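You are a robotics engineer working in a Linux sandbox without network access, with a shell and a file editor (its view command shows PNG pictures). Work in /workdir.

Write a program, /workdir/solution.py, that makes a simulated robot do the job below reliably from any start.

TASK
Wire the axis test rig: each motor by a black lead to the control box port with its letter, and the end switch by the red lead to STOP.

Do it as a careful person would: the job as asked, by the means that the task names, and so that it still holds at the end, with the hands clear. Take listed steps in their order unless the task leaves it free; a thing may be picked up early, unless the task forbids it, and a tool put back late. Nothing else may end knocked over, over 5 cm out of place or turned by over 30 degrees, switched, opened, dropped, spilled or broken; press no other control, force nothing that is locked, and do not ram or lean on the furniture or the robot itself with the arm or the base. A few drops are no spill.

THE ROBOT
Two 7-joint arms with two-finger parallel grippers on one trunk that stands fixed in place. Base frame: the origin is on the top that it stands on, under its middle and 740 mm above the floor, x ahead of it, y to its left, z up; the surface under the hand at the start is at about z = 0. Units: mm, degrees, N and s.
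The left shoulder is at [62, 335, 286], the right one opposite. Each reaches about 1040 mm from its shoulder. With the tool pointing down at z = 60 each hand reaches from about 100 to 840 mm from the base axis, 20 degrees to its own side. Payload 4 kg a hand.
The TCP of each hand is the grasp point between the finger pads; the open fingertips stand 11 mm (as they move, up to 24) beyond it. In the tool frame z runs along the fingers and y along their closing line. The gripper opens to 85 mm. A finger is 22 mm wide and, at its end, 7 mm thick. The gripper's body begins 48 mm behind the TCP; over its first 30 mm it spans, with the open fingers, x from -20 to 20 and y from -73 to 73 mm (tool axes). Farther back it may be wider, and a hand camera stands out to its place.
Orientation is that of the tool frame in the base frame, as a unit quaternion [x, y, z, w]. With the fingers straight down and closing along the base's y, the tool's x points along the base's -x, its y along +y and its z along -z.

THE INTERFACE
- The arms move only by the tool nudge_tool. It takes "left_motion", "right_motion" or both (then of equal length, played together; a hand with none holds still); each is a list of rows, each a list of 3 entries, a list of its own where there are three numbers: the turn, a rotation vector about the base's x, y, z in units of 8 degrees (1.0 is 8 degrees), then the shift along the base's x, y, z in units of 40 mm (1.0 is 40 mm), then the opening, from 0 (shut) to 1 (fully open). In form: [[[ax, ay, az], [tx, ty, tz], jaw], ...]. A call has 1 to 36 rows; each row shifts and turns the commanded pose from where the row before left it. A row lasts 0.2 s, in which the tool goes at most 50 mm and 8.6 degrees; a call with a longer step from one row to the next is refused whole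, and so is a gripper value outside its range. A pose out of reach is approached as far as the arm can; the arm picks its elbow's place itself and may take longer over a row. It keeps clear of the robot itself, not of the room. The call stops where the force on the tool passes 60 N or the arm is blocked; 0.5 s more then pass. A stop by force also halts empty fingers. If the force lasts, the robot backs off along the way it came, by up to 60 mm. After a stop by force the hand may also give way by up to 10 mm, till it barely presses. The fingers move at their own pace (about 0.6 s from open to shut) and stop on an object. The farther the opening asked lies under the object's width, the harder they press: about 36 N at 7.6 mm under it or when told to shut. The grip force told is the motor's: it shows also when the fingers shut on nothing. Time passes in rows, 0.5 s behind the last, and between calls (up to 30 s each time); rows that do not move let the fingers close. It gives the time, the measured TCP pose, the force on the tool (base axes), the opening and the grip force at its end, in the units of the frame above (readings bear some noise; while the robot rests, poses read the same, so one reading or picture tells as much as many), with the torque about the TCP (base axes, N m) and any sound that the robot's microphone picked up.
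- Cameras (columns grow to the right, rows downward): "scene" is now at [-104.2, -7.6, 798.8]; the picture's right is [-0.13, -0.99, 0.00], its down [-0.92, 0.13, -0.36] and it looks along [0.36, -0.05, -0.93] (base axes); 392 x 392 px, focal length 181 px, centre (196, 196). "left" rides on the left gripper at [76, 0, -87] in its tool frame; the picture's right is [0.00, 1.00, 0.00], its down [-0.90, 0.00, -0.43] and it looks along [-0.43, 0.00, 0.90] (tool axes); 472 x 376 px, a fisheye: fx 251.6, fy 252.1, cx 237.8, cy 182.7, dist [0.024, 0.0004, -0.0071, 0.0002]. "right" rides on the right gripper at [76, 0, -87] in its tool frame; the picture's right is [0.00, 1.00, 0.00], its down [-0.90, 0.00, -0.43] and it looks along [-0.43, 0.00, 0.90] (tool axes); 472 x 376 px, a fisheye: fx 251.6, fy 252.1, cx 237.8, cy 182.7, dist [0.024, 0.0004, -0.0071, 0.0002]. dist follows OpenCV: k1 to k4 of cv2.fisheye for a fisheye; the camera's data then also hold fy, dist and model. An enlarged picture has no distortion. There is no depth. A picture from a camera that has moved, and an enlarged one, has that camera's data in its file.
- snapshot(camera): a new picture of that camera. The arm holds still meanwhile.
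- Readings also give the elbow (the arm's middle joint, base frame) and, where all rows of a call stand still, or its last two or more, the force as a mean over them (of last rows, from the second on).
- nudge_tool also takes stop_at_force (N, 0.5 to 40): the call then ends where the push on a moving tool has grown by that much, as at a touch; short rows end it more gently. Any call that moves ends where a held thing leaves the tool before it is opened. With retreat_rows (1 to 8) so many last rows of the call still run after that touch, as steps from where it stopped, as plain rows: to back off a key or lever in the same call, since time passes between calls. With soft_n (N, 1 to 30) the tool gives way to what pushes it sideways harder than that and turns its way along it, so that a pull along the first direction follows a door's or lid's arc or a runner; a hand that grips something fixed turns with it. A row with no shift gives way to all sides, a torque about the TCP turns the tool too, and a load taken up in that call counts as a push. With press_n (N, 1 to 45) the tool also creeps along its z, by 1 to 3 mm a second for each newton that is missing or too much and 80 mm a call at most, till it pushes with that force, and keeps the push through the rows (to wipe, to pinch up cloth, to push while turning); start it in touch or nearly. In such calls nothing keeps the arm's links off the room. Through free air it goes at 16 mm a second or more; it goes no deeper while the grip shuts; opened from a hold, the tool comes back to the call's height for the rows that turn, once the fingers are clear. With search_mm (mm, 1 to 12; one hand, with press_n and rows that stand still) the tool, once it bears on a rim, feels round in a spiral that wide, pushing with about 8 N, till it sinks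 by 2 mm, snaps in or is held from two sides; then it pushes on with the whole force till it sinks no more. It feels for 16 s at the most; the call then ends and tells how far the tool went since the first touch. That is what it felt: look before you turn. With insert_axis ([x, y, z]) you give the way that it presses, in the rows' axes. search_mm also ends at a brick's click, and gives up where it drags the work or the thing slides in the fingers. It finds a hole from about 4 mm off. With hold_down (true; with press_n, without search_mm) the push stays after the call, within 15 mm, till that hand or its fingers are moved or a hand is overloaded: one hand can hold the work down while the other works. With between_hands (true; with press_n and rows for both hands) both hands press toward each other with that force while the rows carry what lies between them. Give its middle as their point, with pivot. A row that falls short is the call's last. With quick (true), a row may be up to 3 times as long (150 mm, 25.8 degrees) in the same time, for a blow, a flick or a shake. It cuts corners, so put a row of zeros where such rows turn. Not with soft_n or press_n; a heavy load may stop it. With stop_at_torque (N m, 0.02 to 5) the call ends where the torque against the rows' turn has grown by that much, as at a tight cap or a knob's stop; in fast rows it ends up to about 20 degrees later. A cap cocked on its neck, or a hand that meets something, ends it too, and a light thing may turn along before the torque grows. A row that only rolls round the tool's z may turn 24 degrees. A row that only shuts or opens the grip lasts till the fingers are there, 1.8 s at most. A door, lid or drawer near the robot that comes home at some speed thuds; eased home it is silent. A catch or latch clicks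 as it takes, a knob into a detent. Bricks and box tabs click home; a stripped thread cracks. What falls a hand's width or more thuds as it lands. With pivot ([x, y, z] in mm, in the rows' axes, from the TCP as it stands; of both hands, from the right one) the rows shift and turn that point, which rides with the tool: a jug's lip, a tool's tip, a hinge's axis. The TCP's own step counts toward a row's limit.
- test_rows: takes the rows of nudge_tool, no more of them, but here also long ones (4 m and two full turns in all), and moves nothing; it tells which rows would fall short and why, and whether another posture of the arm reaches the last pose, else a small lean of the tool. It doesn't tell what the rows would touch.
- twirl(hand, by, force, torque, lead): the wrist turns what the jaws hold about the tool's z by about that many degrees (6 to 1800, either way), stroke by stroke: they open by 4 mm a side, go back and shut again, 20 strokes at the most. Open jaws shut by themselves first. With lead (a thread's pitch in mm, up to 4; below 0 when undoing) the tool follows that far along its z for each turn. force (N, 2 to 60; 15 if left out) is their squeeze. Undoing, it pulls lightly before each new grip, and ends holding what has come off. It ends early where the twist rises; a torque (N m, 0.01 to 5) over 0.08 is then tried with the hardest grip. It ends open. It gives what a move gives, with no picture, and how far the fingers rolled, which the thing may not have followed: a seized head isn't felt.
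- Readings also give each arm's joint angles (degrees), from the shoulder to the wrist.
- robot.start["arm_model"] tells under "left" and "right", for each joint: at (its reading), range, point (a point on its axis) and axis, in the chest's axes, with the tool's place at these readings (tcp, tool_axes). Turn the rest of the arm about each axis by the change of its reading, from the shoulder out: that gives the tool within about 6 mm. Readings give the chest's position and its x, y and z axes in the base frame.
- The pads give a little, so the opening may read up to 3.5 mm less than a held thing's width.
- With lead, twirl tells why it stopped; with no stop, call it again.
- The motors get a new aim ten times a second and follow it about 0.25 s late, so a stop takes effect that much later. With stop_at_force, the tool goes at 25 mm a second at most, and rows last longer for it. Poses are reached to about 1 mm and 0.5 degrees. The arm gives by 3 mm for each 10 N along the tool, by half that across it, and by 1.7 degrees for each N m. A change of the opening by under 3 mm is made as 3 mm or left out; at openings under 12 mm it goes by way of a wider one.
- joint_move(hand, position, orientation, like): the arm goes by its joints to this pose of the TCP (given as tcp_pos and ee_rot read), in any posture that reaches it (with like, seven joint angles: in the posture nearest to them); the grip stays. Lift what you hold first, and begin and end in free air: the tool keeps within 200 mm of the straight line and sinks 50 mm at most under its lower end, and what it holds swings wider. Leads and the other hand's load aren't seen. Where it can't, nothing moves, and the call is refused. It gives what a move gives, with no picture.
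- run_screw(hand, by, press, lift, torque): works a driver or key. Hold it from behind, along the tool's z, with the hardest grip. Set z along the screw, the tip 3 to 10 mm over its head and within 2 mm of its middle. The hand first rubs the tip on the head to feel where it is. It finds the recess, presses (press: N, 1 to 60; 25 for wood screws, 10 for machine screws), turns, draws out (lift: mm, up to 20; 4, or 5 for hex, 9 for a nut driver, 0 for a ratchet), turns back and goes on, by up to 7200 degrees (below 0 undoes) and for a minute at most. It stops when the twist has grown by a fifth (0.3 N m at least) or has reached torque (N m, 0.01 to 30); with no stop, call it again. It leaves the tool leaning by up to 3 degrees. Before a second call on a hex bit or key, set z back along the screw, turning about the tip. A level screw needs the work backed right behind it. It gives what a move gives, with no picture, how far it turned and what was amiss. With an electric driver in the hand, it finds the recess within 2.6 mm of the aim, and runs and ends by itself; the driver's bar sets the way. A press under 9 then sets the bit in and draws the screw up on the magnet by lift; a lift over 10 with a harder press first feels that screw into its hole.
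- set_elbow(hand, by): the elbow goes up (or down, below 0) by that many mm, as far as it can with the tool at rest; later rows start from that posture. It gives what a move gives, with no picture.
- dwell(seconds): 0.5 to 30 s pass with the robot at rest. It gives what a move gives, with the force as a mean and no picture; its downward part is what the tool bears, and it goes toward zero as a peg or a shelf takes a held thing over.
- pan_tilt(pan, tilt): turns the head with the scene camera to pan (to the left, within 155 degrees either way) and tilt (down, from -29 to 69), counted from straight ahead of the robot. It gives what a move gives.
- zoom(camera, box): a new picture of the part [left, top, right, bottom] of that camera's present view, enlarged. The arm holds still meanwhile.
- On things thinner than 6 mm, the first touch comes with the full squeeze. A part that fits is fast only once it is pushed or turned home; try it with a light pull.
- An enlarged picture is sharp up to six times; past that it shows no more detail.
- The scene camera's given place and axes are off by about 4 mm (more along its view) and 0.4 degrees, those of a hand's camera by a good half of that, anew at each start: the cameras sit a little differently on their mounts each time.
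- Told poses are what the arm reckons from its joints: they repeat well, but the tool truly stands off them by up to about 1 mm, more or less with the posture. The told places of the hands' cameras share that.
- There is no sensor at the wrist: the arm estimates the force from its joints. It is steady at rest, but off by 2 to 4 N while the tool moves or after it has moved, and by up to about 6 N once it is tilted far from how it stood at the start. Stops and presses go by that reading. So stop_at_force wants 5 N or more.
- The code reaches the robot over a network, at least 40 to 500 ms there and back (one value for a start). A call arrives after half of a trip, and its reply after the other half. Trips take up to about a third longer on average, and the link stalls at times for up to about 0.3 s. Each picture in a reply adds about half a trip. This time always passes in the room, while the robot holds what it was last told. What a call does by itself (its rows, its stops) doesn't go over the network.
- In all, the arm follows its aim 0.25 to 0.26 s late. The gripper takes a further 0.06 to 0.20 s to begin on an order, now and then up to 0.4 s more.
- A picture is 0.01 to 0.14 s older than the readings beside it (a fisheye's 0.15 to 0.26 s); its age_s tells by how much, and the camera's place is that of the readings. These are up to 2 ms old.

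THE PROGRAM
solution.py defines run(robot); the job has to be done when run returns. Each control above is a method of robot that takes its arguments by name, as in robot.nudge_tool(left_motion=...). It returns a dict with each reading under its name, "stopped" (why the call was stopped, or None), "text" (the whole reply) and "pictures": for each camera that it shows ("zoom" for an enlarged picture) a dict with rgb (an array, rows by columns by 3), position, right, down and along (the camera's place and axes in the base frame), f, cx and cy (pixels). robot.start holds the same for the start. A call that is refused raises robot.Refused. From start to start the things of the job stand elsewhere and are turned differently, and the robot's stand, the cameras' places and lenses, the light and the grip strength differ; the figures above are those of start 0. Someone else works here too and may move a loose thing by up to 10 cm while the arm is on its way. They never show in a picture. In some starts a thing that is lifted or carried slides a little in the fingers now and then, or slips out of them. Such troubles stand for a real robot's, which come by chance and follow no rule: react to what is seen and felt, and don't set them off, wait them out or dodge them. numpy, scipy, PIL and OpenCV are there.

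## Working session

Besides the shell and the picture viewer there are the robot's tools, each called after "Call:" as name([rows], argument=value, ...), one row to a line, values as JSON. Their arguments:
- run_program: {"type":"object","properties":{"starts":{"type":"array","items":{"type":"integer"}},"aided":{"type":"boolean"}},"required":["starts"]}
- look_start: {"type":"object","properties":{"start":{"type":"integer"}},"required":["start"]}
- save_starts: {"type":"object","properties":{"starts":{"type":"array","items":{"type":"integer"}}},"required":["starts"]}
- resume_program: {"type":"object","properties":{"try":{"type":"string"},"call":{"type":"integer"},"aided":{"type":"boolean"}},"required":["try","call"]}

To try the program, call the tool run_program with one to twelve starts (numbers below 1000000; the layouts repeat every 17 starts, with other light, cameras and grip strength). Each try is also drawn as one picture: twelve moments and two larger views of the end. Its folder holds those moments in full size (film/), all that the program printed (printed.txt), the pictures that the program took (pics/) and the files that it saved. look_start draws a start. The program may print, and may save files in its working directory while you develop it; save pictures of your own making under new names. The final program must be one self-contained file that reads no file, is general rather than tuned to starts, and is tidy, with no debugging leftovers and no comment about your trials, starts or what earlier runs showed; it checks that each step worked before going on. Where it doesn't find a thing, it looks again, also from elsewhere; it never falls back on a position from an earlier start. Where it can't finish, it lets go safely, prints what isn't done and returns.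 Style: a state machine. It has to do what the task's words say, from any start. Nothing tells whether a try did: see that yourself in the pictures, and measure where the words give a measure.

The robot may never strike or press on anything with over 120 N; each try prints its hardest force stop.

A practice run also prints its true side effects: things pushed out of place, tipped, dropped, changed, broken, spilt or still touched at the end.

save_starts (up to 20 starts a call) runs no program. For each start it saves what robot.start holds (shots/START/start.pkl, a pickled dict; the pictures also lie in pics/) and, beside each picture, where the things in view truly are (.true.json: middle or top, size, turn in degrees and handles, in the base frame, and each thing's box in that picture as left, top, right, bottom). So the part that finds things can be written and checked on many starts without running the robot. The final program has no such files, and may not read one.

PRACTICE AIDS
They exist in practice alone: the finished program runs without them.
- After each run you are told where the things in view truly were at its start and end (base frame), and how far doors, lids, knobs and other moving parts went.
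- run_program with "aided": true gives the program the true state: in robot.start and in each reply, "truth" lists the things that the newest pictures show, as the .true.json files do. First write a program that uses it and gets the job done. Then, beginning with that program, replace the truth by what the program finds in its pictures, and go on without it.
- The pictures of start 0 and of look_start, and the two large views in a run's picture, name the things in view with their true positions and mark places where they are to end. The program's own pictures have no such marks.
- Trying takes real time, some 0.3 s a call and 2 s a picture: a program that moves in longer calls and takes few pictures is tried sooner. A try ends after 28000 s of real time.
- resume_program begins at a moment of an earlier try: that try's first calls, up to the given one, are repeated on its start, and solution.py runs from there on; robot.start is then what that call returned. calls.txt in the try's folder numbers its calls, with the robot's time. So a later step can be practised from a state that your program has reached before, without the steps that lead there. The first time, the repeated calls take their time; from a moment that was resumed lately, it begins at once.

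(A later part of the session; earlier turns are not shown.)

```bash
cd /workdir; cat src/40_camera.py src/45_topview.py src/50_rig.py
```

```text
# ---------------------------------------------------------------- pictures

CAMERA_IN_TOOL = pose((75.7, 0, -87.1), (-0.43, 0, 0.903), (0, 1, 0))


def camera_pose(camera, data, mover):
    """A hand's camera is placed by its tool, so that the two always agree."""
    if camera in HANDS:
        return mover.tool(camera) @ CAMERA_IN_TOOL
    return pose(data["position"], data["along"], data["right"])


class Picture:
    """An undistorted picture with its camera's pose (x right, y down, z along)."""

    def __init__(self, camera, data, fixes, mover):
        self.camera, self.fixes = camera, fixes
        self.rgb = data["rgb"].astype(np.float32)
        self.told = camera_pose(camera, data, mover)
        self.f, self.middle = data["f"], np.array([data["cx"], data["cy"]]) - 0.5
        self.fingers = [box for hand in HANDS for box in finger_boxes(mover.tool(hand), mover.width(hand))]

    @property
    def pose(self):
        return self.told @ self.fixes[self.camera]

    @property
    def eye(self):
        return self.pose[:3, 3]

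    def project(self, points, T=None):
        T = self.pose if T is None else T
        local = (np.asarray(points, float) - T[:3, 3]) @ T[:3, :3]
        return self.f * local[..., :2] / np.maximum(local[..., 2:], 1) + self.middle

    def ray(self, pixel):
        return unit(self.pose[:3, :3] @ np.r_[(np.asarray(pixel) - self.middle) / self.f, 1])

    def sees(self, points, margin=2):
        """Which points are within the frame and not behind a finger."""
        uv = self.project(points)
        seen = ((uv >= margin) & (uv < np.array(self.rgb.shape[1::-1]) - 1 - margin)).all(-1)
        for T, half in self.fingers:
            seen &= ~hidden_by(T, half, self.eye, points)
        return seen

    def sample(self, points, image=None):
        """The picture's values at a grid of points."""
        uv = self.project(points).astype(np.float32)
        return cv2.remap(self.rgb if image is None else image, uv, None, cv2.INTER_LINEAR,
                         borderMode=cv2.BORDER_REPLICATE)


def hidden_by(T, half, eye, points):
    """Which points lie behind a box, seen from the eye."""
    origin = (eye - T[:3, 3]) @ T[:3, :3]
    ray = (np.asarray(points) - eye) @ T[:3, :3]
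    ray = np.where(np.abs(ray) < 1e-9, 1e-9, ray)
    a, b = (-half - origin) / ray, (half - origin) / ray
    enter = np.maximum.reduce(list(np.moveaxis(np.minimum(a, b), -1, 0)))
    leave = np.minimum.reduce(list(np.moveaxis(np.maximum(a, b), -1, 0)))
    return (enter < leave) & (enter < 1) & (leave > 0)


def finger_reach(width):
    """How far the fingertips stand beyond the TCP at this opening."""
    return 23.6 - 12.6 * (max(width, 0) / OPENING) ** 2.6


def finger_boxes(tool, width):
    """Boxes round the fingers and the links behind them."""
    tip = finger_reach(width)
    return [(tool @ step((0, side * (width / 2 + y), tip - z)), np.array(half))
            for side in (-1, 1)
            for y, z, half in ((3.5, 19, (11, 3.5, 19)), (9, 24, (8, 6, 17)), (14, 62, (20, 17, 24)))]


def grid(T, half_x, half_y, pitch):
    """Points on the x-y plane of pose T: columns along x, rows along y."""
    x, y = np.meshgrid(np.arange(-half_x, half_x + pitch / 2, pitch), np.arange(-half_y, half_y + pitch / 2, pitch))
    return apply(T, np.stack([x, y, 0 * x], -1))


class Eyes:
    """Takes enlarged pictures, and holds what has been learnt about the cameras' mounts."""

    def __init__(self, robot, mover):
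        self.robot, self.mover = robot, mover
        self.lenses = dict(robot.start["pictures"])
        self.fixes = {camera: np.eye(4) for camera in self.lenses}

    def pixels(self, camera, points):
        """Where points are in a camera's plain picture."""
        lens = self.lenses[camera]
        local = apply(inv(camera_pose(camera, lens, self.mover) @ self.fixes[camera]), points)
        off = np.maximum(norm(local[:, :2], axis=1), 1e-6)
        angle = np.arctan2(off, local[:, 2])
        if lens.get("model") == "fisheye":
            radius = angle * np.polyval([*lens["dist"][::-1], 1], angle ** 2)
        else:
            radius = np.tan(np.minimum(angle, 1.4))
        return lens["f"] * (radius / off)[:, None] * local[:, :2] + [lens["cx"], lens["cy"]]

    def take(self, camera, middle, radius):
        """An enlarged picture of what is within that radius of a point."""
        self.mover.rest()
        size = np.array(self.lenses[camera]["rgb"].shape[1::-1])
        uv = self.pixels(camera, np.array([middle + radius * heading(a) for a in range(0, 360, 30)]))
        half = np.clip(np.ptp(uv, axis=0).max() / 2, size.max() / 12, size.min() / 2)
        centre = np.clip((uv.min(0) + uv.max(0)) / 2, half, size - half)
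        box = np.clip(np.r_[centre - half, centre + half], 0, np.r_[size, size])
        reply = self.robot.zoom(camera=camera, box=box.tolist())
        return Picture(camera, reply["pictures"]["zoom"], self.fixes, self.mover)


def view_pose(target, distance, yaw, lean, aside=0):
    """A tool pose whose camera has the target in clear view.

    With lean 0 the fingers point down; with more, they swing away under the camera."""
    T = pose((0, 0, 0), -UP, heading(yaw)) @ step(turn=(aside, 0, 0)) @ step(turn=(0, lean, 0))
    return moved(T, target - apply(T, CAMERA_IN_TOOL[:3, 3] + distance * unit((-0.25, 0, 1))))


# ---------------------------------------------------------------- views from above

TABLE_MIDDLE, TABLE_HALF = np.array([240.0, 0, 0]), (410, 620)


def ramp(value, low, high):
    return np.clip((value - low) / (high - low), 0, 1)


def disc(diameter):
    return cv2.getStructuringElement(cv2.MORPH_ELLIPSE, (int(diameter) | 1,) * 2)


def redness(rgb):
    """High for red, also under glare; low for orange, wood and grey."""
    r, g, b = np.moveaxis(rgb, -1, 0)
    return (r - g - 1.5 * np.maximum(g - b, 0)) / (r + 20)


class TopView:
    """Pictures laid onto a level plane, and how much each cell looks white, red and black."""

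    def __init__(self, pictures, middle, half, pitch):
        self.points = grid(step(middle), *half, pitch)
        self.pitch = pitch
        self.rgb = np.zeros(self.points.shape, np.float32)
        nearest = np.full(self.points.shape[:2], np.inf)
        for picture in pictures:
            off = np.abs(picture.project(self.points) / picture.rgb.shape[1::-1] - 0.5).max(-1)
            better = (off < nearest) & (off < 0.495)
            better[better] = picture.sees(self.points[better])
            self.rgb[better], nearest[better] = picture.sample(self.points)[better], off[better]
        self.seen = np.isfinite(nearest)
        self.rgb[~self.seen] = np.median(self.rgb[self.seen], axis=0) if self.seen.any() else 0
        smooth = cv2.GaussianBlur(self.rgb, (0, 0), 0.7 / pitch)
        r, _, b = smooth.transpose(2, 0, 1) + 8
        ground = cv2.medianBlur(smooth[..., 2].astype(np.uint8), min(int(70 / pitch) | 1, 255)) + 8.0
        self.marks = {
            "white": ramp(b / ground, 1.2, 1.5) * ramp(b / r, 0.52, 0.64),
            "red": ramp(redness(smooth), 0.17, 0.35),
            "black": ramp(1 - r / cv2.morphologyEx(r, cv2.MORPH_CLOSE, disc(12 / pitch)), 0.15, 0.4)}

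    def at(self, image, points):
        """The values of an image of this view under the points."""
        cells = (np.asarray(points)[..., :2] - self.points[0, 0, :2]) / self.pitch
        return ndimage.map_coordinates(image, [cells[..., 1], cells[..., 0]], order=1)


def peaks(image, apart, least):
    """Rows and columns of an image's local maxima, the highest first."""
    rows, columns = np.nonzero((image >= cv2.dilate(image, disc(2 * apart))) & (image > least))
    found = []
    for k in np.argsort(-image[rows, columns]):
        if all(np.hypot(rows[k] - r, columns[k] - c) > apart for r, c in found):
            found.append((rows[k], columns[k]))
    return found

# ---------------------------------------------------------------- the rig
# In the rig's frame x runs along the row of ports and y points from the motors to the control box.

RIG_HALF = np.array([150.0, 95.0, 34.0])
PORTS = np.array([[x, 67.0, 56.0] for x in (-90, -30, 30, 90)])
PART_ROW = {"white": np.array([0, -19.0, 68.0]), "red": np.array([0, -29.0, 50.0])}
PORT_LETTER, PART_LETTER = (39.0, 56.0), (-83.5, 12.0)  # y and z of the letters
SLOT = {"white": (6.6, 13.6), "red": (6.6, 10.6)}
FINE = 1 / 3  # mm in a cell of a close view


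@dataclass(eq=False)
class Socket:
    colour: str
    spot: np.ndarray
    filled: bool = False


def find_box(pictures):
    """The rig's pose and the place of the red port in its row, from pictures of the whole table."""
    view = TopView(pictures, TABLE_MIDDLE + PORTS[0, 2] * UP, TABLE_HALF, 2)
    size = (int(18 / view.pitch),) * 2
    white, red = (cv2.blur(view.marks[colour], size) for colour in ("white", "red"))
    turns = np.array([step(turn=(0, 0, yaw)) for yaw in np.arange(0, 360, 1.0)])
    gaps = (PORTS[1:] + PORTS[:-1]) / 2
    motors = np.linspace([-125, -30, 0], [125, -30, 0], 20)
    best = 0.25, None, None
    for cell in peaks(red, 20 / view.pitch, 0.3)[:40]:
        for k in range(len(PORTS)):
            ports, between, row = (view.at(white, view.points[cell] + apply(turns, spots - PORTS[k]))
                                   for spots in (np.delete(PORTS, k, 0), gaps, motors))
            score = ports.min(1) + 0.3 * ports.mean(1) - between.max(1) + row.mean(1) - 0.3
            if score.max() > best[0]:
                T = turns[score.argmax()]
                best = score.max(), moved(T, (view.points[cell] - apply(T, PORTS[k])) * [1, 1, 0]), k
    return best[1:]


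def slot_scores(picture, T, colour, reach):
    """How well a slot shows at each cell round pose T, and those cells' places."""
    x, y = np.meshgrid(np.arange(-8, 8.1, FINE), np.arange(-10, 10.1, FINE))
    outside = np.maximum(np.abs(x) - SLOT[colour][0] / 2, np.abs(y) - SLOT[colour][1] / 2)
    patch = picture.sample(grid(T, reach[0] + 8, reach[1] + 10, FINE))
    warmth = patch[..., 0] - 0.8 * patch[..., 2]
    scores = cv2.matchTemplate(warmth, ramp(outside, -0.8, 0.8).astype(np.float32), cv2.TM_CCOEFF_NORMED)
    points = grid(T, *reach, FINE)
    return scores * picture.sees(points, margin=10), points


def find_slot(picture, T, colour, reach):
    """The pixel of the middle of the slot that lies near pose T, if it shows clearly."""
    scores, points = slot_scores(picture, T, colour, (reach, reach))
    top = scores > scores.max() - 0.04
    if scores.max() < 0.85 or top.sum() != top[1:-1, 1:-1].sum():
        return None
    return picture.project(np.average(points[top], axis=0, weights=scores[top] - scores.max() + 0.04))


def miss(picture, socket, pixel, rig_pose):
    """By how many mm a slot that was seen at a pixel is off its place."""
    point = apply(rig_pose, socket.spot)
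    return (picture.project(point) - pixel) * norm(point - picture.eye) / picture.f


def letter_shape(picture, T, bright):
    """The letter at pose T, cut out and brought to one size."""
    points = grid(T, 11, 11, FINE)
    if not picture.sees(points[::6, ::6]).all():
        return None
    grey = picture.sample(points).mean(-1)
    low, high = np.percentile(grey[15:-15, 15:-15], (4, 96))
    ink = ramp(grey, low, high) if bright else 1 - ramp(grey, low, high)
    labels, count = ndimage.label(ink > 0.62)
    rim = np.r_[labels[0], labels[-1], labels[:, 0], labels[:, -1]]
    sizes = np.where(np.isin(np.arange(count + 1), np.r_[0, rim]), 0, np.bincount(labels.ravel()))
    cut = ndimage.find_objects(labels)[sizes.argmax() - 1] if sizes.max() * FINE ** 2 > 20 else None
    if cut is None or min(ink[cut].shape) * FINE < 7:
        return None
    shape = cv2.GaussianBlur(cv2.resize(ink[cut], (24, 24)), (0, 0), 1)
    return unit((shape - shape.mean()).ravel())


class Rig:
    """Where the rig and its sockets are."""

    def __init__(self, T, red_port):
        self.pose = T
        self.ports = [Socket("red" if k == red_port else "white", spot.copy()) for k, spot in enumerate(PORTS)]
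        self.parts = []

    @property
    def body(self):
        return self.pose @ step((0, 0, RIG_HALF[2])), RIG_HALF

    def at(self, socket):
        return self.pose @ step(socket.spot)

    def sightings(self, pictures, reach):
        found = [(picture, socket, find_slot(picture, self.at(socket), socket.colour, reach))
                 for picture in pictures for socket in self.ports + self.parts if not socket.filled]
        return [sighting for sighting in found if sighting[2] is not None]

    def find_parts(self, pictures):
        """Finds the sockets of the three motors and the switch along their rows."""
        self.parts = []
        for colour, count in (("white", 3), ("red", 1)):
            row = self.pose @ step(PART_ROW[colour])
            scores = np.sort([slot_scores(picture, row, colour, (140, 6))[0] for picture in pictures], axis=0)
            spots = grid(step(PART_ROW[colour]), 140, 6, FINE)
            cells = peaks(scores[len(pictures) // 2:].mean(0), 30 / FINE, 0.7)[:count]
            self.parts += [Socket(colour, spots[cell]) for cell in cells]
        return len(self.parts) == len(self.ports)

    def calibrate(self, pictures, fixes, reach):
        """Fits the rig's pose, its sockets and the cameras' mounts to the slots in many pictures."""
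        seen = self.sightings(pictures, reach)
        if len(seen) < (8 if fixes else 3):
            return False
        start, spots = self.pose, np.reshape([socket.spot for socket in self.parts], (-1, 3))
        # For each camera: the error of its mount, and that of the arm which carries it.
        errors = [[4, 4, 6] + [0.4] * 3 + [0.01] * 6 if camera == "scene" else
                  [2.5] * 3 + [0.25] * 3 + [0.8] * 3 + [0.15] * 3 for camera in fixes]
        spread = np.r_[30, 30, 3, 10, np.ravel(errors), [3] * spots.size]

        def misses(scaled):
            rig, cameras, shifts = np.split(scaled * spread, [4, 4 + np.size(errors)])
            self.pose = start @ step(rig[:3], (0, 0, rig[3]))
            for socket, spot in zip(self.parts, spots + shifts.reshape(-1, 3)):
                socket.spot = spot
            poses = {}
            for camera, (mount, arm) in zip(fixes, cameras.reshape(-1, 2, 2, 3)):
                fixes[camera], poses[camera] = step(*mount), self.pose @ step(*arm)
            off = [miss(*sighting, poses.get(sighting[0].camera, self.pose)) for sighting in seen]
            return np.r_[np.ravel(off) / 0.4, scaled]

        self.x = optimize.least_squares(misses, np.zeros(len(spread)), loss="soft_l1", ftol=1e-4).x
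        off = self.off = misses(self.x); self.x = self.x * spread; self.off=off[:2*len(seen)]*0.4
        return np.median(np.abs(off)) < 2

    def stands_at(self, T):
        return norm((T - self.pose)[:2, 3]) < 9 and norm(turn_between(T, self.pose)) < 3.5

    def pairs(self, pictures):
        """Each port with the socket that its letter or colour names, the shortest span first."""
        def shapes(socket, place, bright):
            T = self.pose @ step((socket.spot[0], *place))
            found = (letter_shape(picture, T, bright) for picture in pictures)
            return [shape for shape in found if shape is not None]

        ports, motors = ([s for s in row if s.colour == "white"] for row in (self.ports, self.parts))
        letters = [shapes(s, PORT_LETTER, True) for s in ports], [shapes(s, PART_LETTER, False) for s in motors]
        if not all(letters[0] + letters[1]):
            return []
        alike = np.array([[np.median(np.inner(a, b)) for b in letters[1]] for a in letters[0]])
        order = alike.argmax(1)
        if len(set(order)) < len(motors) or alike.max(1).min() < 0.7:
            return []
        found = [(port, motors[k]) for port, k in zip(ports, order)]
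        found.append(tuple(s for s in self.ports + self.parts if s.colour == "red"))
        return sorted(found, key=lambda pair: norm(pair[0].spot - pair[1].spot))
```

```bash
cd /workdir; cat src/55_plug.py src/57_held.py src/65_table.py
```

```text
# ---------------------------------------------------------------- plugs
# A plug's frame lies in the front face of its body; z points to the tip and y along the wide side.

BODY, TONGUE, BOOT = 20.0, 8.0, 9.0  # lengths
THICK = 11.0
WIDE = {"white": 16.0, "red": 13.0}
CORD_COLOUR = {"white": "black", "red": "red"}


@dataclass(eq=False)
class Plug:
    colour: str
    pose: np.ndarray
    score: float = 0.0

    @property
    def middle(self):
        return apply(self.pose, (0, 0, -BODY / 2))

    def lies_like(self, other):
        return norm(self.middle - other.middle) < 9 and abs(self.pose[:3, 2] @ other.pose[:3, 2]) > 0.85


def find_plugs(view, colour, least=0.35):
    """The plugs in a view of the table, the surest first: patches of their shape with a boot and a cord."""
    cells = int(24 / view.pitch)
    x, y = np.meshgrid(*[np.arange(-cells, cells + 1) * view.pitch] * 2)
    solid = cv2.morphologyEx(view.marks[colour], cv2.MORPH_OPEN, disc(6.5 / view.pitch))
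    best, yaws = np.zeros((2,) + view.seen.shape, np.float32)
    for yaw in range(0, 360, 10):
        c, s, _ = heading(yaw)
        along, across = x * c + y * s - BODY / 2, np.abs(y * c - x * s)
        inside = (along > 1 - BODY) & (along < TONGUE - 2) & (across < np.where(along < 0, 5.5, 3))
        around = (along > -BODY - 7) & (along < TONGUE + 6) & (across < 15) & (
            (across > 11) | (along > TONGUE + 3) | (along < -BODY - 3))
        boot = (along > -BODY - BOOT) & (along < -BODY - 3) & (across < 2.5)
        score = cv2.filter2D((solid + view.marks[colour]) / 2, -1, inside / inside.sum() - around / around.sum())
        score *= 0.4 + 0.6 * cv2.filter2D(view.marks["black"], -1, boot / boot.sum())
        yaws[score > best] = yaw
        best = np.maximum(best, score)
    cord = cv2.dilate(view.marks[CORD_COLOUR[colour]], disc(3 / view.pitch))
    fan = np.array([[0, np.sin(a), -np.cos(a)] for a in np.radians(np.arange(-60, 61, 10))])
    trails = fan[:, None] * np.arange(3, 25, 2)[:, None] - [0, 0, BODY + BOOT]
    found = []
    for cell in peaks(best, 13 / view.pitch, least):
        T = pose(view.points[cell], heading(yaws[cell]), UP) @ step((0, 0, BODY / 2))
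        found.append(Plug(colour, T, best[cell] * (0.5 + 0.5 * view.at(cord, apply(T, trails)).mean(1).max())))
    return sorted(found, key=lambda plug: -plug.score)


def plug_boxes(colour):
    """Body, tongue and boot: middle, half size and the radius of their edges."""
    wide = WIDE[colour]
    return [(np.array(middle), np.array(half), radius) for middle, half, radius in (
        ((0, 0, -BODY / 2), (THICK / 2, wide / 2, BODY / 2), 1.2),
        ((0, 0, TONGUE / 2), (2.5, wide / 2 - 2, TONGUE / 2), 0.8),
        ((0, 0, -BODY - BOOT / 2), (3.5, 3.5, BOOT / 2), 0))]


def outline(picture, T, colour):
    """Points on the outline that a plug at pose T has in a picture, and their outward normals."""
    boxes = plug_boxes(colour)
    eye = apply(inv(T), picture.eye)
    points, normals = [], []
    for middle, half, radius in boxes[:2]:
        for axis, corner in itertools.product(range(3), itertools.product((-1, 1), repeat=2)):
            along, out = np.eye(3)[axis], np.insert(corner, axis, 0)
            edge = middle + out * (half - radius)
            normal = unit(np.cross(along, edge - eye))
            normal *= np.sign(normal @ out)
            if (normal * out).min() < -1e-9:
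                continue
            row = edge + radius * normal + np.linspace(-1, 1, int(1.5 * half[axis]))[:, None] * along * (half - 1.4)
            beyond = eye + 2 * (row + 0.8 * normal - eye)
            row = row[~np.any([hidden_by(step(m), h - r / 2, eye, beyond) for m, h, r in boxes], axis=0)]
            points.append(row)
            normals.append(np.tile(normal, (len(row), 1)))
    points, normals = apply(T, np.concatenate(points)), np.concatenate(normals) @ T[:3, :3].T
    free = picture.sees(points + 1.5 * normals) & picture.sees(points - 1.5 * normals)
    return points[free], normals[free]


def plug_chance(picture, points, normals):
    """For each pixel, how much more its colour is found within an outline than round it."""
    bins = np.minimum(np.sqrt(picture.rgb / 255) * 40, 39).astype(np.uint8)
    counts = []
    for offsets in (-np.arange(0.6, 4, 0.4), np.arange(1, 8, 0.5)):
        spots = points[:, None] + offsets[:, None] * normals[:, None]
        colours = picture.sample(spots, bins)[picture.sees(spots)]
        count = np.histogramdd(colours, bins=40, range=[(0, 40)] * 3)[0]
        counts.append(ndimage.gaussian_filter(count, 0.8) / max(len(colours), 1) + 1e-7)
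    chance = counts[0] / (counts[0] + counts[1] + 2e-6)
    return chance[bins[..., 0], bins[..., 1], bins[..., 2]].astype(np.float32)


def edge_gaps(picture, chance, points, normals, reach):
    """How far out from each outline point the plug's colour ends, and whether it ends clearly."""
    offsets = np.linspace(-reach, reach, 41)
    spots = points[:, None] + offsets[:, None] * normals[:, None]
    total = np.cumsum((picture.sample(spots, chance) - 0.5) * picture.sees(spots), axis=1)
    return offsets[total.argmax(1)] + reach / 40, np.minimum(total.max(1), total.max(1) - total[:, -1]) > 1.5


def fit_plug(pictures, colour, guess, spread, reach=4.0):
    """Fits a plug's outline to pictures; the spread tells how far off the guess may be (mm and degrees).

    The pose holds for the first picture: each other one may be a little out of place, and any may show
    the outline a little swollen. The score is the share of the outline found in the worst picture."""
    count = len(pictures)
    stiff = np.r_[spread, 0.01, 0.01, 0.01, 0.2, [0.6, 0.6, 0.6, 0.2] * (count - 1)] ** -2.0
    state = np.zeros(6 + 4 * count)
    for k, reach in enumerate(np.geomspace(reach, 1.5, 9)):
        T = guess @ step(state[:3], state[3:6])
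        slips = state[6:].reshape(count, 4)
        outlines = [outline(picture, moved(T, slip[:3]), colour) for picture, slip in zip(pictures, slips)]
        if min(len(points) for points, _ in outlines) < 6:
            return Plug(colour, guess)
        if k % 3 == 0:
            chances = [plug_chance(picture, *line) for picture, line in zip(pictures, outlines)]
        rows, gaps, shares = [], [], []
        for j, (points, normals) in enumerate(outlines):
            gap, clear = edge_gaps(pictures[j], chances[j], points, normals, reach)
            gap -= slips[j, 3]
            row = np.zeros((len(gap), len(state)))
            row[:, :6] = np.c_[normals @ guess[:3, :3],
                               np.radians(np.cross(points - T[:3, 3], normals)) @ guess[:3, :3]]
            row[:, 6 + 4 * j:10 + 4 * j] = np.c_[normals, np.ones(len(gap))]
            rows.append(row[clear])
            gaps.append(gap[clear])
            shares.append(np.mean(clear & (np.abs(gap) < 0.6)))
        rows, gaps = np.concatenate(rows), np.concatenate(gaps)
        change = np.zeros(len(state))
        for _ in range(4):
            weighted = rows.T / (1 + ((rows @ change - gaps) / (reach / 4)) ** 2)
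            change = np.linalg.solve(weighted @ rows + np.diag(stiff), weighted @ gaps - stiff * state)
        state += change
    return Plug(colour, guess @ step(state[:3], state[3:6]), min(shares))


def set_down(plug, eye):
    """Moves a plug that nearly touches the table along the line of sight until it does."""
    lowest = min(apply(plug.pose, middle)[2] - np.abs(plug.pose[2, :3]) @ (half - radius) - radius
                 for middle, half, radius in plug_boxes(plug.colour)[:2])
    sight = plug.middle - eye
    return Plug(plug.colour, moved(plug.pose, -sight / sight[2] * lowest * (lowest < 6)), plug.score)


def spot_plug(picture, plug):
    """The plug as one close picture shows it, or None if it isn't about where it was."""
    view = TopView([picture], plug.middle, (60, 60), 0.8)
    near = [other for other in find_plugs(view, plug.colour, 0.15) if norm(other.middle - plug.middle) < 35]
    return max(near, key=lambda other: other.score - norm(other.middle - plug.middle) / 60, default=None)


def measure_plug(pictures, spotted):
    """The full pose of a lying plug from pictures of it and what each alone shows."""
    rays = [(picture.eye, unit(plug.middle - picture.eye)) for picture, plug in zip(pictures, spotted)]
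    across = [np.eye(3) - np.outer(ray, ray) for _, ray in rays]
    middle = np.linalg.solve(sum(across) + 0.01 * np.eye(3),
                             sum(A @ eye for A, (eye, _) in zip(across, rays)) + 0.01 * spotted[0].middle)
    level = pose(middle, sum(plug.pose[:3, 2] for plug in spotted), UP)
    best = Plug(spotted[0].colour, level)
    for pitch, roll in itertools.product((0, 30, -30), (0, 90, 45, -45)):
        guess = level @ step(turn=(0, pitch, 0)) @ step((0, 0, BODY / 2), (0, 0, roll))
        fit = fit_plug(pictures, best.colour, guess, (5, 5, 5, 20, 20, 20))
        best = max(best, fit, key=lambda plug: plug.score)
        if best.score > 0.85:
            break
    return set_down(best, pictures[0].eye)


# ---------------------------------------------------------------- a plug in the fingers
# A plug's grip frame is its own frame, rolled so that y lies along the fingers' closing line.

RIBS = (-10, -13, -16)  # along the body's wide faces
BOOT_RADIUS = 3.8


class HeldShape:
    """The edges of a plug between two fingers, in its grip frame, and how well pictures show them."""

    def __init__(self, colour, roll):
        self.tint = {"white": (0.3, 0.3, 0.4), "red": (1.4, -1, 0)}[colour]
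        order = [1, 0, 2] if roll else [0, 1, 2]
        (x, y, _), (tx, ty, _), _ = (half[order] for _, half, _ in plug_boxes(colour))
        self.solids = [(step((0, 0, -BODY / 2)), np.array([x, y, BODY / 2]) - 0.3),
                       (step((0, 0, TONGUE / 2 - 0.7)), np.array([tx, ty, TONGUE / 2 - 0.7]) - 0.1),
                       (step((0, 0, -BODY - BOOT / 2)), np.array([2.8, 2.8, BOOT / 2]))]
        # Each edge: its ends, the way out, its radius, its weight, and the side that has the plug's colour.
        edges = []
        for s in (-1, 1):
            for z, end in ((-1.2, 1), (1.2 - BODY, -1)):
                edges.append(((s * (x - 1.2), 1.5 - y, z), (s * (x - 1.2), y - 1.5, z), (s, 0, end), 1.2, 1, 1))
            edges += [((s * (tx - .8), 1 - ty, TONGUE), (s * (tx - .8), ty - 1, TONGUE), (s, 0, 1), 0, 1, 1),
                      ((s * tx, 1 - ty, 0), (s * tx, ty - 1, 0), (s, 0, 1), 0, 0.5, 0)]
            edges += [((s * x, -3.5, z), (s * x, 3.5, z), (s, 0, 0), 0, 0.7, 0) for z in RIBS if not roll]
            for t in (-1, 1):
                corner = s * (x - 1.2), t * (y - 1.4)
                edges += [((*corner, -2), (*corner, 2 - BODY), (s, t, 0), 1.2, 0.3, 1),
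                          ((s * tx, t * ty, 1), (s * tx, t * ty, TONGUE - 2), (s, t, 0), 0, 0.3, 1)]
        rows = [[*point, *unit(np.subtract(b, a)), *out, *rest]
                for a, b, out, *rest in edges for point in np.linspace(a, b, 6)]
        rows += [[BOOT_RADIUS * c, BOOT_RADIUS * s, -BODY, -s, c, 0, c, s, -1, 0, 1, -1]
                 for c, s, _ in map(heading, range(0, 360, 20))]
        self.lines = np.split(np.array(rows), [3, 6, 9, 10, 11], 1)
        self.face = np.array([[x, t * (y - 2), z] for z in (-2, -5, -8, -11.5, -14.5, -18) for t in (-1, 0, 1)])
        self.boot = np.array([[0, t, z] for t in (-1, 1) for z in (-26, -28)])

    def maps(self, picture, distance, blur):
        """Two images: how clearly an edge runs through each pixel, whatever its contrast (xx, xy and yy
        parts); and which way the plug's colour grows there (x and y), with that colour's strength."""
        mm = picture.f / distance
        logs = cv2.GaussianBlur(np.log(picture.rgb + 15), (0, 0), 0.17 * mm)
        tint = logs @ self.tint
        dy, dx = np.gradient(np.dstack([logs, tint, tint]) * mm, axis=(0, 1))
        edges = np.dstack([(dx * dx).mean(-1), (dx * dy).mean(-1), (dy * dy).mean(-1)])
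        power = cv2.dilate(edges[..., :1] + edges[..., 2:], disc(1.4 * mm))[..., None] + 0.06 ** 2
        slope = np.dstack([dx[..., 3], dy[..., 3]]) * np.hypot(dx[..., 3:4], dy[..., 3:4])
        return [cv2.GaussianBlur(np.float32(image), (0, 0), blur * mm)
                for image in (edges / power, np.dstack([slope / power, tint]))]

    def likeness(self, picture, maps, poses):
        """How well a picture shows the plug at each of many poses."""
        spots, along, out, radius, weight, side = self.lines
        eye = apply(inv(poses), picture.eye[None])
        normal = unit(np.cross(along, spots - eye))
        outward = (normal * out * np.where(side < 0, [1, 1, 0], 1)).sum(-1, keepdims=True)
        points = spots + radius * normal * np.clip(outward, -1, 1)
        points[..., 2:] += 0.5 * (norm(out, axis=1, keepdims=True) == 1) * np.sign(eye[..., 2:] - spots[:, 2:])
        hidden = np.any([hidden_by(*solid, eye, spots + (radius + 0.15) * out) for solid in self.solids], axis=0)
        world = apply(poses, points)
        across = picture.project(apply(poses, points + normal * np.sign(outward))) - picture.project(world)
        u, v = np.moveaxis(unit(across), -1, 0)
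        (xx, xy, yy), (x, y, _) = (np.moveaxis(picture.sample(world, image), -1, 0) for image in maps)
        wrong = np.maximum((x * u + y * v) * side[:, 0], 0) * ((np.abs(outward) > 0.99) | (side < 0))[..., 0]
        found = 1.3 * (xx * u * u + 2 * xy * u * v + yy * v * v) - 0.3 * (xx + yy) - 0.5 * wrong
        weight = weight[:, 0] * ~hidden
        face, boot = (picture.sample(apply(poses, points), maps[1])[..., 2] for points in (self.face, self.boot))
        contrast = ramp(face[:, -9:] - np.median(boot, axis=1, keepdims=True), 0.1, 0.5).mean(1)
        uneven = ramp(np.ptp(face, axis=1), 0.3, 0.9)
        return ((found - 0.05) * weight).sum(1) / (0.5 * weight.sum(1) + 25) + 0.4 * contrast - 0.15 * uneven


def fit_held(pictures, colour, roll, guess, spread):
    """The grip frame that best fits the pictures, within a spread (mm and degrees) round a guess, and its score.

    It holds for the first picture; each other one may be a little out of place."""
    shape = HeldShape(colour, roll)
    spread = np.r_[spread, [1.8] * 3 * (len(pictures) - 1)]

    def poses(changes):
        T = np.tile(np.eye(4), (changes.shape[1], 1, 1))
        T[:, :3, :3] = Rotation.from_rotvec(changes[3:6].T, degrees=True).as_matrix()
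        T[:, :3, 3] = changes[:3].T
        each = np.repeat((guess @ T)[None], len(pictures), 0)
        each[1:, :, :3, 3] += np.swapaxes(changes[6:].reshape(-1, 3, len(T)), 1, 2)
        return each

    def scores(changes):
        return np.mean([shape.likeness(*view) for view in zip(pictures, maps, poses(changes))], axis=0)

    best = np.zeros(len(spread))
    for blur, reach in ((0.5, spread), (0.15, np.minimum(spread, np.r_[1.5, 1.5, 1.5, 6, 6, 6, spread[6:] / 2]))):
        maps = [shape.maps(picture, norm(picture.eye - guess[:3, 3]), blur) for picture in pictures]
        best = optimize.differential_evolution(
            lambda changes: 0.02 * ((changes.T / spread) ** 2).sum(1) - scores(changes),
            np.c_[best - reach, best + reach], x0=best, popsize=250 // len(spread), maxiter=60, tol=0.002, seed=0,
            strategy="currenttobest1bin", recombination=0.9, mutation=(0.4, 0.9),
            vectorized=True, updating="deferred", polish=False).x
    return poses(best[:, None])[0, 0], scores(best[:, None])[0]

# ---------------------------------------------------------------- the table

TILES = [np.array([x, y, 0.0]) for x in (30, 430) for y in (-400, 0, 400)]


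class Table:
    """What lies on the table round the rig, and where there is room."""

    def __init__(self, pictures, rig, mover):
        self.view = view = TopView(pictures, TABLE_MIDDLE + 8 * UP, TABLE_HALF, 1.5)
        self.rig, self.mover = rig, mover
        ground = np.log(cv2.medianBlur(view.rgb.astype(np.uint8), 45) + 8.0)
        off_rig = box_distance(*rig.body, view.points)
        mat = np.median(ground[(off_rig > 25) & (off_rig < 70) & view.seen], axis=0)
        small = np.abs(np.log(cv2.GaussianBlur(view.rgb, (0, 0), 1) + 8) - ground).max(-1) > 0.3
        foreign = (np.abs(ground - mat).max(-1) > 0.38) | ~view.seen
        self.litter = cv2.GaussianBlur(np.float32(small), (0, 0), 20 / view.pitch)
        self.margin = ndimage.distance_transform_edt(np.pad(~foreign, 1))[1:-1, 1:-1] * view.pitch

    def plugs(self, colour):
        return [plug for plug in find_plugs(self.view, colour)
                if plug.score > 0.5 and box_distance(*self.rig.body, plug.middle) > 3]

    def crowding(self, plug):
        """From 0 to 1: how much cord lies where the fingers would come down on a plug."""
        points = apply(plug.pose, np.array([[0, y, z] for y in (-21, -17, -13, 13, 17, 21) for z in range(-20, 21, 3)]))
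        cords = np.maximum(self.view.marks["black"], self.view.marks["red"])
        return min(1, 6 * self.view.at(cords, points).mean())

    def room(self, points):
        """Up to 0 for free spots that hands can work at; the lower, the more crowded or cramped."""
        fixed = [box_distance(T, half, points + 30 * UP) - 90 for T, half in self.mover.post]
        fixed += [norm((points - arm.column[0])[..., :2], axis=-1) - 130 for arm in self.mover.arms.values()]
        gap = np.minimum.reduce(fixed + [box_distance(*self.rig.body, points) - 25,
                                         self.view.at(self.margin, points)])
        return -np.maximum(50 - gap, 0) / 25 - 5 * self.view.at(self.litter, points)

    def drops(self, port):
        """Spots for the far plug of a lead that goes into a port, with their worth, the best first."""
        options = list(itertools.product(range(-100, 101, 20), (160, 200)))
        ways = np.array([step(turn=(0, 0, a))[:3, :3] @ port[:3, 1] for a, _ in options])
        spots = port[:3, 3] * [1, 1, 0] + ways * [[far] for _, far in options]
        worth = self.room(spots) + 0.5 * self.room(spots + 25 * ways) + 0.3 * self.room(spots - 40 * ways)
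        worth -= [abs(a) / 250 + (200 - far) / 200 for a, far in options]
        picks = np.array([[grasps(Plug("white", pose(spot + 6 * UP, way, UP)), True)[0][0]]
                          for spot, way in zip(spots, ways)])
        eases = np.array([self.mover.postures(hand, picks)[2] for hand in HANDS])
        worth += (eases.max(0) - 3) + 0.1 * (eases.min(0) > 0)
        return [(worth[k] - worth.max(), spots[k]) for k in np.argsort(-worth)[:5]]

    def lay_corners(self, grip, start, anchor):
        """Ways to lay a held plug down with its lead behind it, and their worth."""
        resting = moved(grip.resting, -(grip.resting @ grip.frame)[:3, 3] * [1, 1, 0] + 1.5 * UP)
        ahead = unit(((resting @ grip.frame)[:3, 2] + 0.3 * resting[:3, 0]) * [1, 1, 0])
        turns = np.array([step(turn=(0, 0, a)) for a in range(0, 360, 30)])
        spots = grid(step((370, 0, 0)), 240, 320, 40).reshape(-1, 3)
        spots, turns = np.repeat(spots, len(turns), 0), np.tile(turns, (len(spots), 1, 1))
        ways = turns[:, :3, :3] @ ahead
        worth = self.room(spots) + self.room(spots + 60 * ways) / 2 - norm(spots - [400, 0, 0], axis=1) / 500
        if anchor is None:
            worth += sum(self.room(spots - back * ways) for back in (60, 120, 180)) / 3 + np.abs(ways[:, 1]) / 5
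        else:
            away = (spots - anchor) * [1, 1, 0]
            worth += np.sum(unit(away) * ways, axis=1) - 99 * (norm(away, axis=1) > TETHER - 25)
        found = []
        for k in np.argsort(-worth)[:80]:
            down = moved(turns[k] @ resting, spots[k])
            over = moved(down, TOUCH * UP - 170 * ways[k] if anchor is None else 130 * UP)
            above = moved(over, UP * max(0, start[2, 3] - over[2, 3]) * (anchor is None))
            found.append((worth[k], [start, above, over, moved(down, 25 * UP), down]))
        return found
```

```bash
cd /workdir; cat src/60_plan.py dev/hook.py
```

```text
# ---------------------------------------------------------------- planning
# A lying plug is picked up by its front, from above, by the giver. The taker then grips its rear
# from behind, so that it can push the plug straight down. A plug's grip frame is its own frame,
# rolled so that y lies along the fingers' closing line.

FINGERTIP = 23.5  # beyond the TCP, at the openings used for plugs
TAKEN = step((0, 0, -32))  # the taker's tool in the grip frame
BACKED = step((0, 0, -60))  # from there to where the taker begins
RETREAT = step((20, 0, -40))  # the giver's way out
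HOVER = 30.0  # a plug's front face over its socket, before it goes in
HIGH = 410.0  # a lead that is held by one plug at this height hangs clear of everything
TOUCH = 300.0  # and at this height its other plug is about to touch the table
TETHER = 240.0  # how far a plug may be carried from the seated one at its cord's other end


@dataclass
class Grip:
    """A plug in a hand."""
    hand: str
    colour: str
    frame: np.ndarray  # the grip frame in the tool frame
    roll: float  # 0 if the fingers press on the narrow sides, 90 if on the wide ones
    resting: np.ndarray  # a tool pose in which the plug would rest on the table

    @property
    def plug(self):
        return self.frame @ step(turn=(0, 0, self.roll))

    @property
    def width(self):
        return THICK if self.roll else WIDE[self.colour]


@dataclass
class Pick:
    """A way to pick a plug up."""
    worth: float
    hand: str
    plug: Plug
    grasp: np.ndarray
    posture: np.ndarray  # over the grasp
    by_front: bool


def lying_grip(hand, plug, tool):
    """The grip that a hand at that pose would have on a lying plug."""
    level = pose(plug.pose[:3, 3], plug.pose[:3, 2], -tool[:3, 2])
    return Grip(hand, plug.colour, inv(tool) @ level, 90 * (abs(plug.pose[:3, 1] @ level[:3, 0]) > 0.707), tool)


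def opening_for(plug, tool):
    """How wide the fingers open to come down on a plug."""
    return np.abs(tool[:3, 1] @ plug.pose[:3, :2]) @ (THICK, WIDE[plug.colour]) + 9


def grasps(plug, by_front, floor=1.3):
    """Tool poses for picking a plug up, with the fingertips that high at least, and how good each is.

    Only a grasp by the front leaves room for the other hand; the others serve to lay the plug elsewhere.
    The fingers lean toward a pair of faces: shut across its edges, a plug would jam."""
    level = pose(plug.pose[:3, 3], plug.pose[:3, 2], UP)
    twist = (np.degrees(np.arctan2(*plug.pose[:3, 0] @ level[:3, 1::-1])) + 90) % 180 - 90
    twist -= 90 * np.sign(twist) * (abs(twist) > 38)
    level = level @ step(turn=(0, 0, np.clip(twist, -28, 28)))
    contact, ahead = (-3, 8) if by_front else (-BODY / 2, 0)
    shapes = (itertools.product((0,), (0, -9, 9), (0, -8, 8)) if by_front else
              itertools.product((0, 180), (0, -15, 15, -30, 30), (0, -14, 14)))
    poses, worth = [], []
    for flip, pitch, roll in shapes:
        T = (level @ pose((0, 0, contact), (-1, 0, 0), (0, 0, 1)) @ step(turn=(roll, pitch, 0))
             @ step(turn=(0, 0, flip)) @ step((ahead, 0, -19.5)))
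        tips = [[x, side * (opening_for(plug, T) / 2 + 4), FINGERTIP] for x in (-10, 10) for side in (-1, 1)]
        short = max(0, floor - apply(T, tips)[:, 2].min())
        poses.append(T @ step((0, 0, -short)))
        worth.append(-abs(pitch) / 30 - abs(roll) / 15 - short / 20)
    return np.array(poses), np.array(worth)


def pick_path(grasp, anchor):
    """Down to a grasp and up again: high with a free lead, a little with one that is plugged in."""
    over = grasp @ step((0, 0, -70))
    return [over, grasp, over, moved(over, UP * (HIGH - over[2, 3] if anchor is None else 10))]


def meeting_poses(giver, anchor):
    """Grip frames at which a plug can change hands: it points aslant down, toward the giver's side."""
    if anchor is None:
        spots = [(x, y, HIGH) for x in (280, 400, 520) for y in (-160, 0, 160)]
    else:
        spots = [anchor * [1, 1, 0] + away * heading(a) + height * UP
                 for away, height in ((70, 240), (140, 210)) for a in range(0, 360, 45)]
    return np.array([pose(spot, heading(SIDE[giver] * yaw) - UP * np.tan(np.radians(dip)), UP)
                     for spot in spots for yaw in range(0, 181, 30) for dip in (35, 55)])


def sketch(corners, counts, long_way=False):
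    """A path through poses in a fixed number of steps."""
    return np.concatenate([corners[0][None]] + [
        blend(A, B, count, long_way and norm(turn_between(A, B)) > 60)
        for A, B, count in zip(corners, corners[1:], counts)])


def cord_worth(paths, frame, anchor):
    """Below 0 where the cord would wind round a finger, and far below where it would be pulled."""
    if anchor is None:
        return np.zeros(len(paths))
    toward = anchor - apply(paths @ frame, [[0, 0, -BODY - BOOT]])[..., 0, :]
    span = norm(toward, axis=-1)
    local = (toward[..., None, :] @ paths[..., :3, :3])[..., 0, :]
    winding = np.abs(np.degrees(np.arctan2(local[..., 1], 25 - local[..., 0])))
    taut = span.max(1) > np.maximum(TETHER, span[:, 0] + 5)
    return -np.maximum(winding.max(1) - 60, 0) / 100 - 9 * taut


def carry_corners(start, hover, anchor, drop):
    """The taker's way to a socket. With a free lead it first lays the hanging plug down at the drop."""
    if anchor is None:
        over = moved(hover, drop + 25 * hover[:3, 0] + TOUCH * UP - hover[:3, 3])
        low = moved(hover, (0.6 * (over - hover)[:3, 3]) * [1, 1, 0] + 45 * UP)
        return [start, moved(over, UP * (HIGH - TOUCH)), over, low, hover]
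    rise = np.sqrt(max(0, (TETHER - 25) ** 2 - norm((hover[:3, 3] - anchor)[:2]) ** 2)) + anchor[2]
    return [start, moved(hover, UP * np.clip(rise - hover[2, 3], 25, 110)), hover]


def hover_poses(socket, plug):
    """The two tool poses that hold a plug, given in the tool frame, over a socket."""
    return np.array([socket @ pose(HOVER * UP, -UP, (way, 0, 0)) @ inv(plug) for way in (1, -1)])


class Planner:
    """Chooses grasps and handovers for a plug that is to go into a socket."""

    def __init__(self, mover, socket, anchor, drops):
        self.mover, self.socket, self.anchor, self.drops = mover, socket, anchor, drops
        self.known = {}

    def branches(self, hand, T):
        """The really different postures in which an arm can stand at a pose."""
        arm = self.mover.arms[hand]
        seeds = np.concatenate([self.mover.joints(hand), arm.seeds(T[None])[0]])
        q, miss = arm.solve(seeds, np.tile(T, (len(seeds), 1, 1)), 25)
        ease = self.mover.ease(hand, q, miss, self.mover.balls(OTHER[hand]))
        kept = []
        for k in np.argsort(oddness(q) - ease):
            if ease[k] > 0 and all(np.abs(q[k] - other).max() > 1 for other in kept):
                kept.append(q[k])
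        return kept[:3]

    def best_of(self, hand, trials, count):
        """Traces sets of paths, one to each meeting pose. Gives for each pose the best worth and trial,
        and the posture at the path's end."""
        best, which, last = np.full(count, -99.0), np.zeros(count, int), np.zeros((count, 7))
        for k, (q, paths, bonus) in enumerate(trials):
            end, ease = self.mover.trace(hand, np.tile(q, (count, 1)), paths)
            worth = ease + bonus - oddness(end)
            better = (ease > 0) & (worth > best)
            best[better], which[better], last[better] = worth[better], k, end[better]
        return best, which, last

    def carries(self, hand, start, plug):
        """The ways from a pose to the socket that a hand may take: their corners and worth, the best first."""
        hovers = hover_poses(self.socket, plug)
        options = [(carry_corners(start, hover, self.anchor, drop), long_way, bonus - 0.3 * long_way)
                   for hover in hovers for bonus, drop in self.drops for long_way in (False, True)]
        ways = np.array([sketch(corners, (12, 2, 2, 2), long_way) for corners, long_way, _ in options])
        paths = np.concatenate([ways, moved(ways[:, -1:], -HOVER * UP)], 1)
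        _, ease = self.mover.trace(hand, np.repeat(self.mover.joints(hand), len(paths), 0), paths)
        worth = ease + [bonus for _, _, bonus in options] + cord_worth(ways, plug, self.anchor)
        return [route(*options[k][:2]) for k in np.argsort(-worth) if ease[k] > 0 and worth[k] > -5]

    def takings(self, taker, roll):
        """For each meeting pose: how well the taker gets from there to the socket, and its posture there."""
        if (taker, roll) not in self.known:
            starts = meeting_poses(OTHER[taker], self.anchor) @ TAKEN
            hovers = hover_poses(self.socket, inv(TAKEN) @ step(turn=(0, 0, roll)))
            seats = moved(hovers, -HOVER * UP)
            postures = [self.branches(taker, seat) for seat in seats]
            for bonus, drop in self.drops:
                trials = []
                for hover, seat, branches in zip(hovers, seats, postures):
                    ways = np.array([sketch(carry_corners(T, hover, self.anchor, drop), (9, 2, 2, 2)) for T in starts])
                    paths = np.concatenate([np.tile(seat, (len(ways), 1, 1, 1)), ways[:, ::-1],
                                            (starts @ BACKED)[:, None]], 1)
                    trials += [(q, paths, bonus + cord_worth(ways, inv(TAKEN), self.anchor)) for q in branches]
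                worth, _, q = self.best_of(taker, trials, len(starts))
                self.known[taker, roll] = worth, q
                if np.mean(worth > -5) > 0.1:
                    break
        return self.known[taker, roll]

    def meetings(self, grip, postures, lead_in):
        """The handovers open to a giver that begins in one of these postures and first follows a path.

        Each is a worth, the giver's first posture, its way on from the path, and the taker's posture."""
        giver, taker = grip.hand, OTHER[grip.hand]
        goals = meeting_poses(giver, self.anchor) @ inv(grip.frame)
        taking, taker_q = self.takings(taker, grip.roll)
        goals, taker_q, taking = (values[taking > -5] for values in (goals, taker_q, taking))
        if not len(goals):
            return []
        trials = []
        for long_way in (False, True):
            ways = np.array([sketch([lead_in[-1], T], (12,), long_way) for T in goals])
            paths = np.concatenate([np.tile(lead_in, (len(ways), 1, 1, 1)), ways,
                                    np.stack([goals @ RETREAT, goals], 1)], 1)
            trials += [(q, paths, cord_worth(ways, grip.frame, self.anchor) - 0.3 * long_way) for q in postures]
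        giving, which, q = self.best_of(giver, trials, len(goals))
        apart = norm(self.mover.arms[giver].balls(q)[:, :, None] - self.mover.arms[taker].balls(taker_q)[:, None],
                     axis=-1) - RADII - RADII[:, None]
        over_things = np.max([box_distance(T, half + [0, 0, 500], goals[:, :3, 3]) < 20
                              for T, half in self.mover.things], axis=0)
        worth = np.where(apart.min((1, 2)) > 25, giving + taking - 0.4 * over_things, -99)
        return [(worth[k], trials[which[k]][0], route([lead_in[-1], goals[k]], which[k] >= len(postures)), taker_q[k])
                for k in np.argsort(-worth)[:12] if worth[k] > -5]

    def pick(self, hand, plug, by_front, floor):
        """The best way for a hand to pick a plug up, or None."""
        poses, bonus = grasps(plug, by_front, floor)
        paths = np.array([sketch(pick_path(T, self.anchor), (1, 1, 4)) for T in poses])
        begin, _, worth = self.mover.postures(hand, paths)
        for k in np.argsort(-worth - bonus + 99 * (worth <= 0))[:min(2, np.sum(worth > 0))]:
            if not by_front:
                return Pick(worth[k] + bonus[k], hand, plug, poses[k], begin[k], by_front)
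            found = self.meetings(lying_grip(hand, plug, poses[k]), self.branches(hand, paths[k, 0]), paths[k])
            if found:
                return Pick(found[0][0] + bonus[k], hand, plug, poses[k], found[0][1], by_front)
        return None

# ======== development hook (not part of the final program)
import builtins as _b
_dbg=open('debug.txt','w',buffering=1)
def dbg(*a): _b.print(*a,file=_dbg)
def print(*a): _b.print(*a); dbg('>>',*a)
import pickle as _pickle, time as _time, traceback as _tb
class _Rec:
    def __init__(s, robot):
        s._r=robot; s.Refused=robot.Refused; s.start=robot.start; s.log=[]; s.n=0; s.truth=robot.start.get('truth')
    def __getattr__(s, name):
        def call(**k):
            s.n+=1; t0=_time.process_time()
            try: r=getattr(s._r,name)(**k)
            except s.Refused as e:
                s.log.append((name,k,str(e))); dbg(f'  #{s.n} {name} REFUSED {e}'); raise
            s.log.append((name,k,r)); s.truth=r.get('truth',s.truth)
            h='left' if 'left_motion' in k or k.get('hand')=='left' else 'right'
            if name=='test_rows': dbg(f'  #{s.n} test {h} {r["text"][:170]}')
            elif 'time' in r:
                ex=[l[:150] for l in r['text'].split('\n') if not l.startswith(('left_','right_','chest','head','time')) and 'allow a turn' not in l]; ex=[l[:70] if l.startswith('stopped') else l for l in ex]
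                o={a:b for a,b in k.items() if a in('press_n','search_mm','stop_at_force')}
                dbg(f"  #{s.n} {name[:5]} {h[0]} {o or ''} t{r['time']} p{r[h+'_tcp_pos']} F{r[h+'_force']} w{r[h+'_gripper_width']} q{[round(x) for x in r[h+'_joint angles']]} {ex or ''}")
            else: dbg(f"  #{s.n} {name} {k.get('camera')}")
            return r
        return call
_shown=[]
def show(pictures,plug=None):
    for p in pictures:
        im=np.clip(p.rgb,0,255).astype(np.uint8).copy()
        if plug is not None:
            try:
                for u in p.project(outline(p,plug.pose,plug.colour)[0]): cv2.circle(im,tuple(np.round(u*16).astype(int)),22,(0,255,0),-1,cv2.LINE_AA,4)
            except Exception: pass
        im=cv2.resize(im,(280,280),interpolation=cv2.INTER_AREA)
        cv2.putText(im,f'{_REC[0].n} {p.camera[0]} '+(f'{plug.score:.2f}' if plug else ''),(2,14),0,.5,(255,255,0),1)
        cv2.imwrite(f'v{len(_shown):03d}_{_REC[0].n}.jpg',im[...,::-1]); _shown.append(1)
def show_held(pictures,grip,T,score):
    for p in pictures:
        size=280; c=p.project(apply(T,(0,0,-9))); r=p.f*26/norm(apply(T,(0,0,-9))-p.eye); s=size/2/r
        M=np.array([[s,0,size/2-s*c[0]],[0,s,size/2-s*c[1]]])
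        im=cv2.warpAffine((np.sqrt(np.clip(p.rgb,0,255)/255)*255).astype(np.uint8),M,(size,size),flags=cv2.INTER_CUBIC)
        sh=HeldShape(grip.colour,grip.roll); spots,along,out,radius,weight,side=sh.lines
        eye=apply(inv(T),p.eye); normal=unit(np.cross(along,spots-eye))
        points=spots+radius*normal*np.clip((normal*out).sum(-1,keepdims=True),-1,1)
        hid=np.any([hidden_by(*so,eye,spots+(radius+.15)*out) for so in sh.solids],axis=0)
        for u in p.project(apply(T,points[~hid])): cv2.circle(im,tuple(np.round((M@np.r_[u,1])*16).astype(int)),18,(0,255,0),-1,cv2.LINE_AA,4)
        cv2.putText(im,f'{_REC[0].n} {p.camera[0]} {score:.2f}',(2,14),0,.5,(255,255,0),1)
        cv2.imwrite(f'v{len(_shown):03d}_{_REC[0].n}.jpg',im[...,::-1]); _shown.append(1)
_REC=[None]
_fits=[]
def _spy(name):
    fn=globals()[name]
    def call(*a):
        r=fn(*a)
        if name=='fit_held' and a[4]!=SLID: return r
        ps=[dict(camera=p.camera,rgb=p.rgb.astype(np.uint8),pose=p.pose,f=p.f,middle=p.middle,fingers=p.fingers) for p in a[0]]
        _fits.append((name,_REC[0].n,ps,[x if not isinstance(x,list) else [(q.colour,q.pose,q.score) for q in x] for x in a[1:]],(r.colour,r.pose,r.score) if isinstance(r,Plug) else (a[1],*r),_REC[0].truth))
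        return r
    globals()[name]=call
for _n in ('fit_held','measure_plug'): _spy(_n)
_run=run
def run(robot):
    np.set_printoptions(precision=1,suppress=True,linewidth=200)
    rec=_Rec(robot); t0=_time.process_time(); _REC[0]=rec
    try: _run(rec)
    except BaseException: print(_tb.format_exc())
    finally:
        _pickle.dump((robot.start,rec.log),open('log.pkl','wb')); _pickle.dump(_fits,open('fits.pkl','wb'))
        print('cpu',round(_time.process_time()-t0,1),'calls',rec.n)
```

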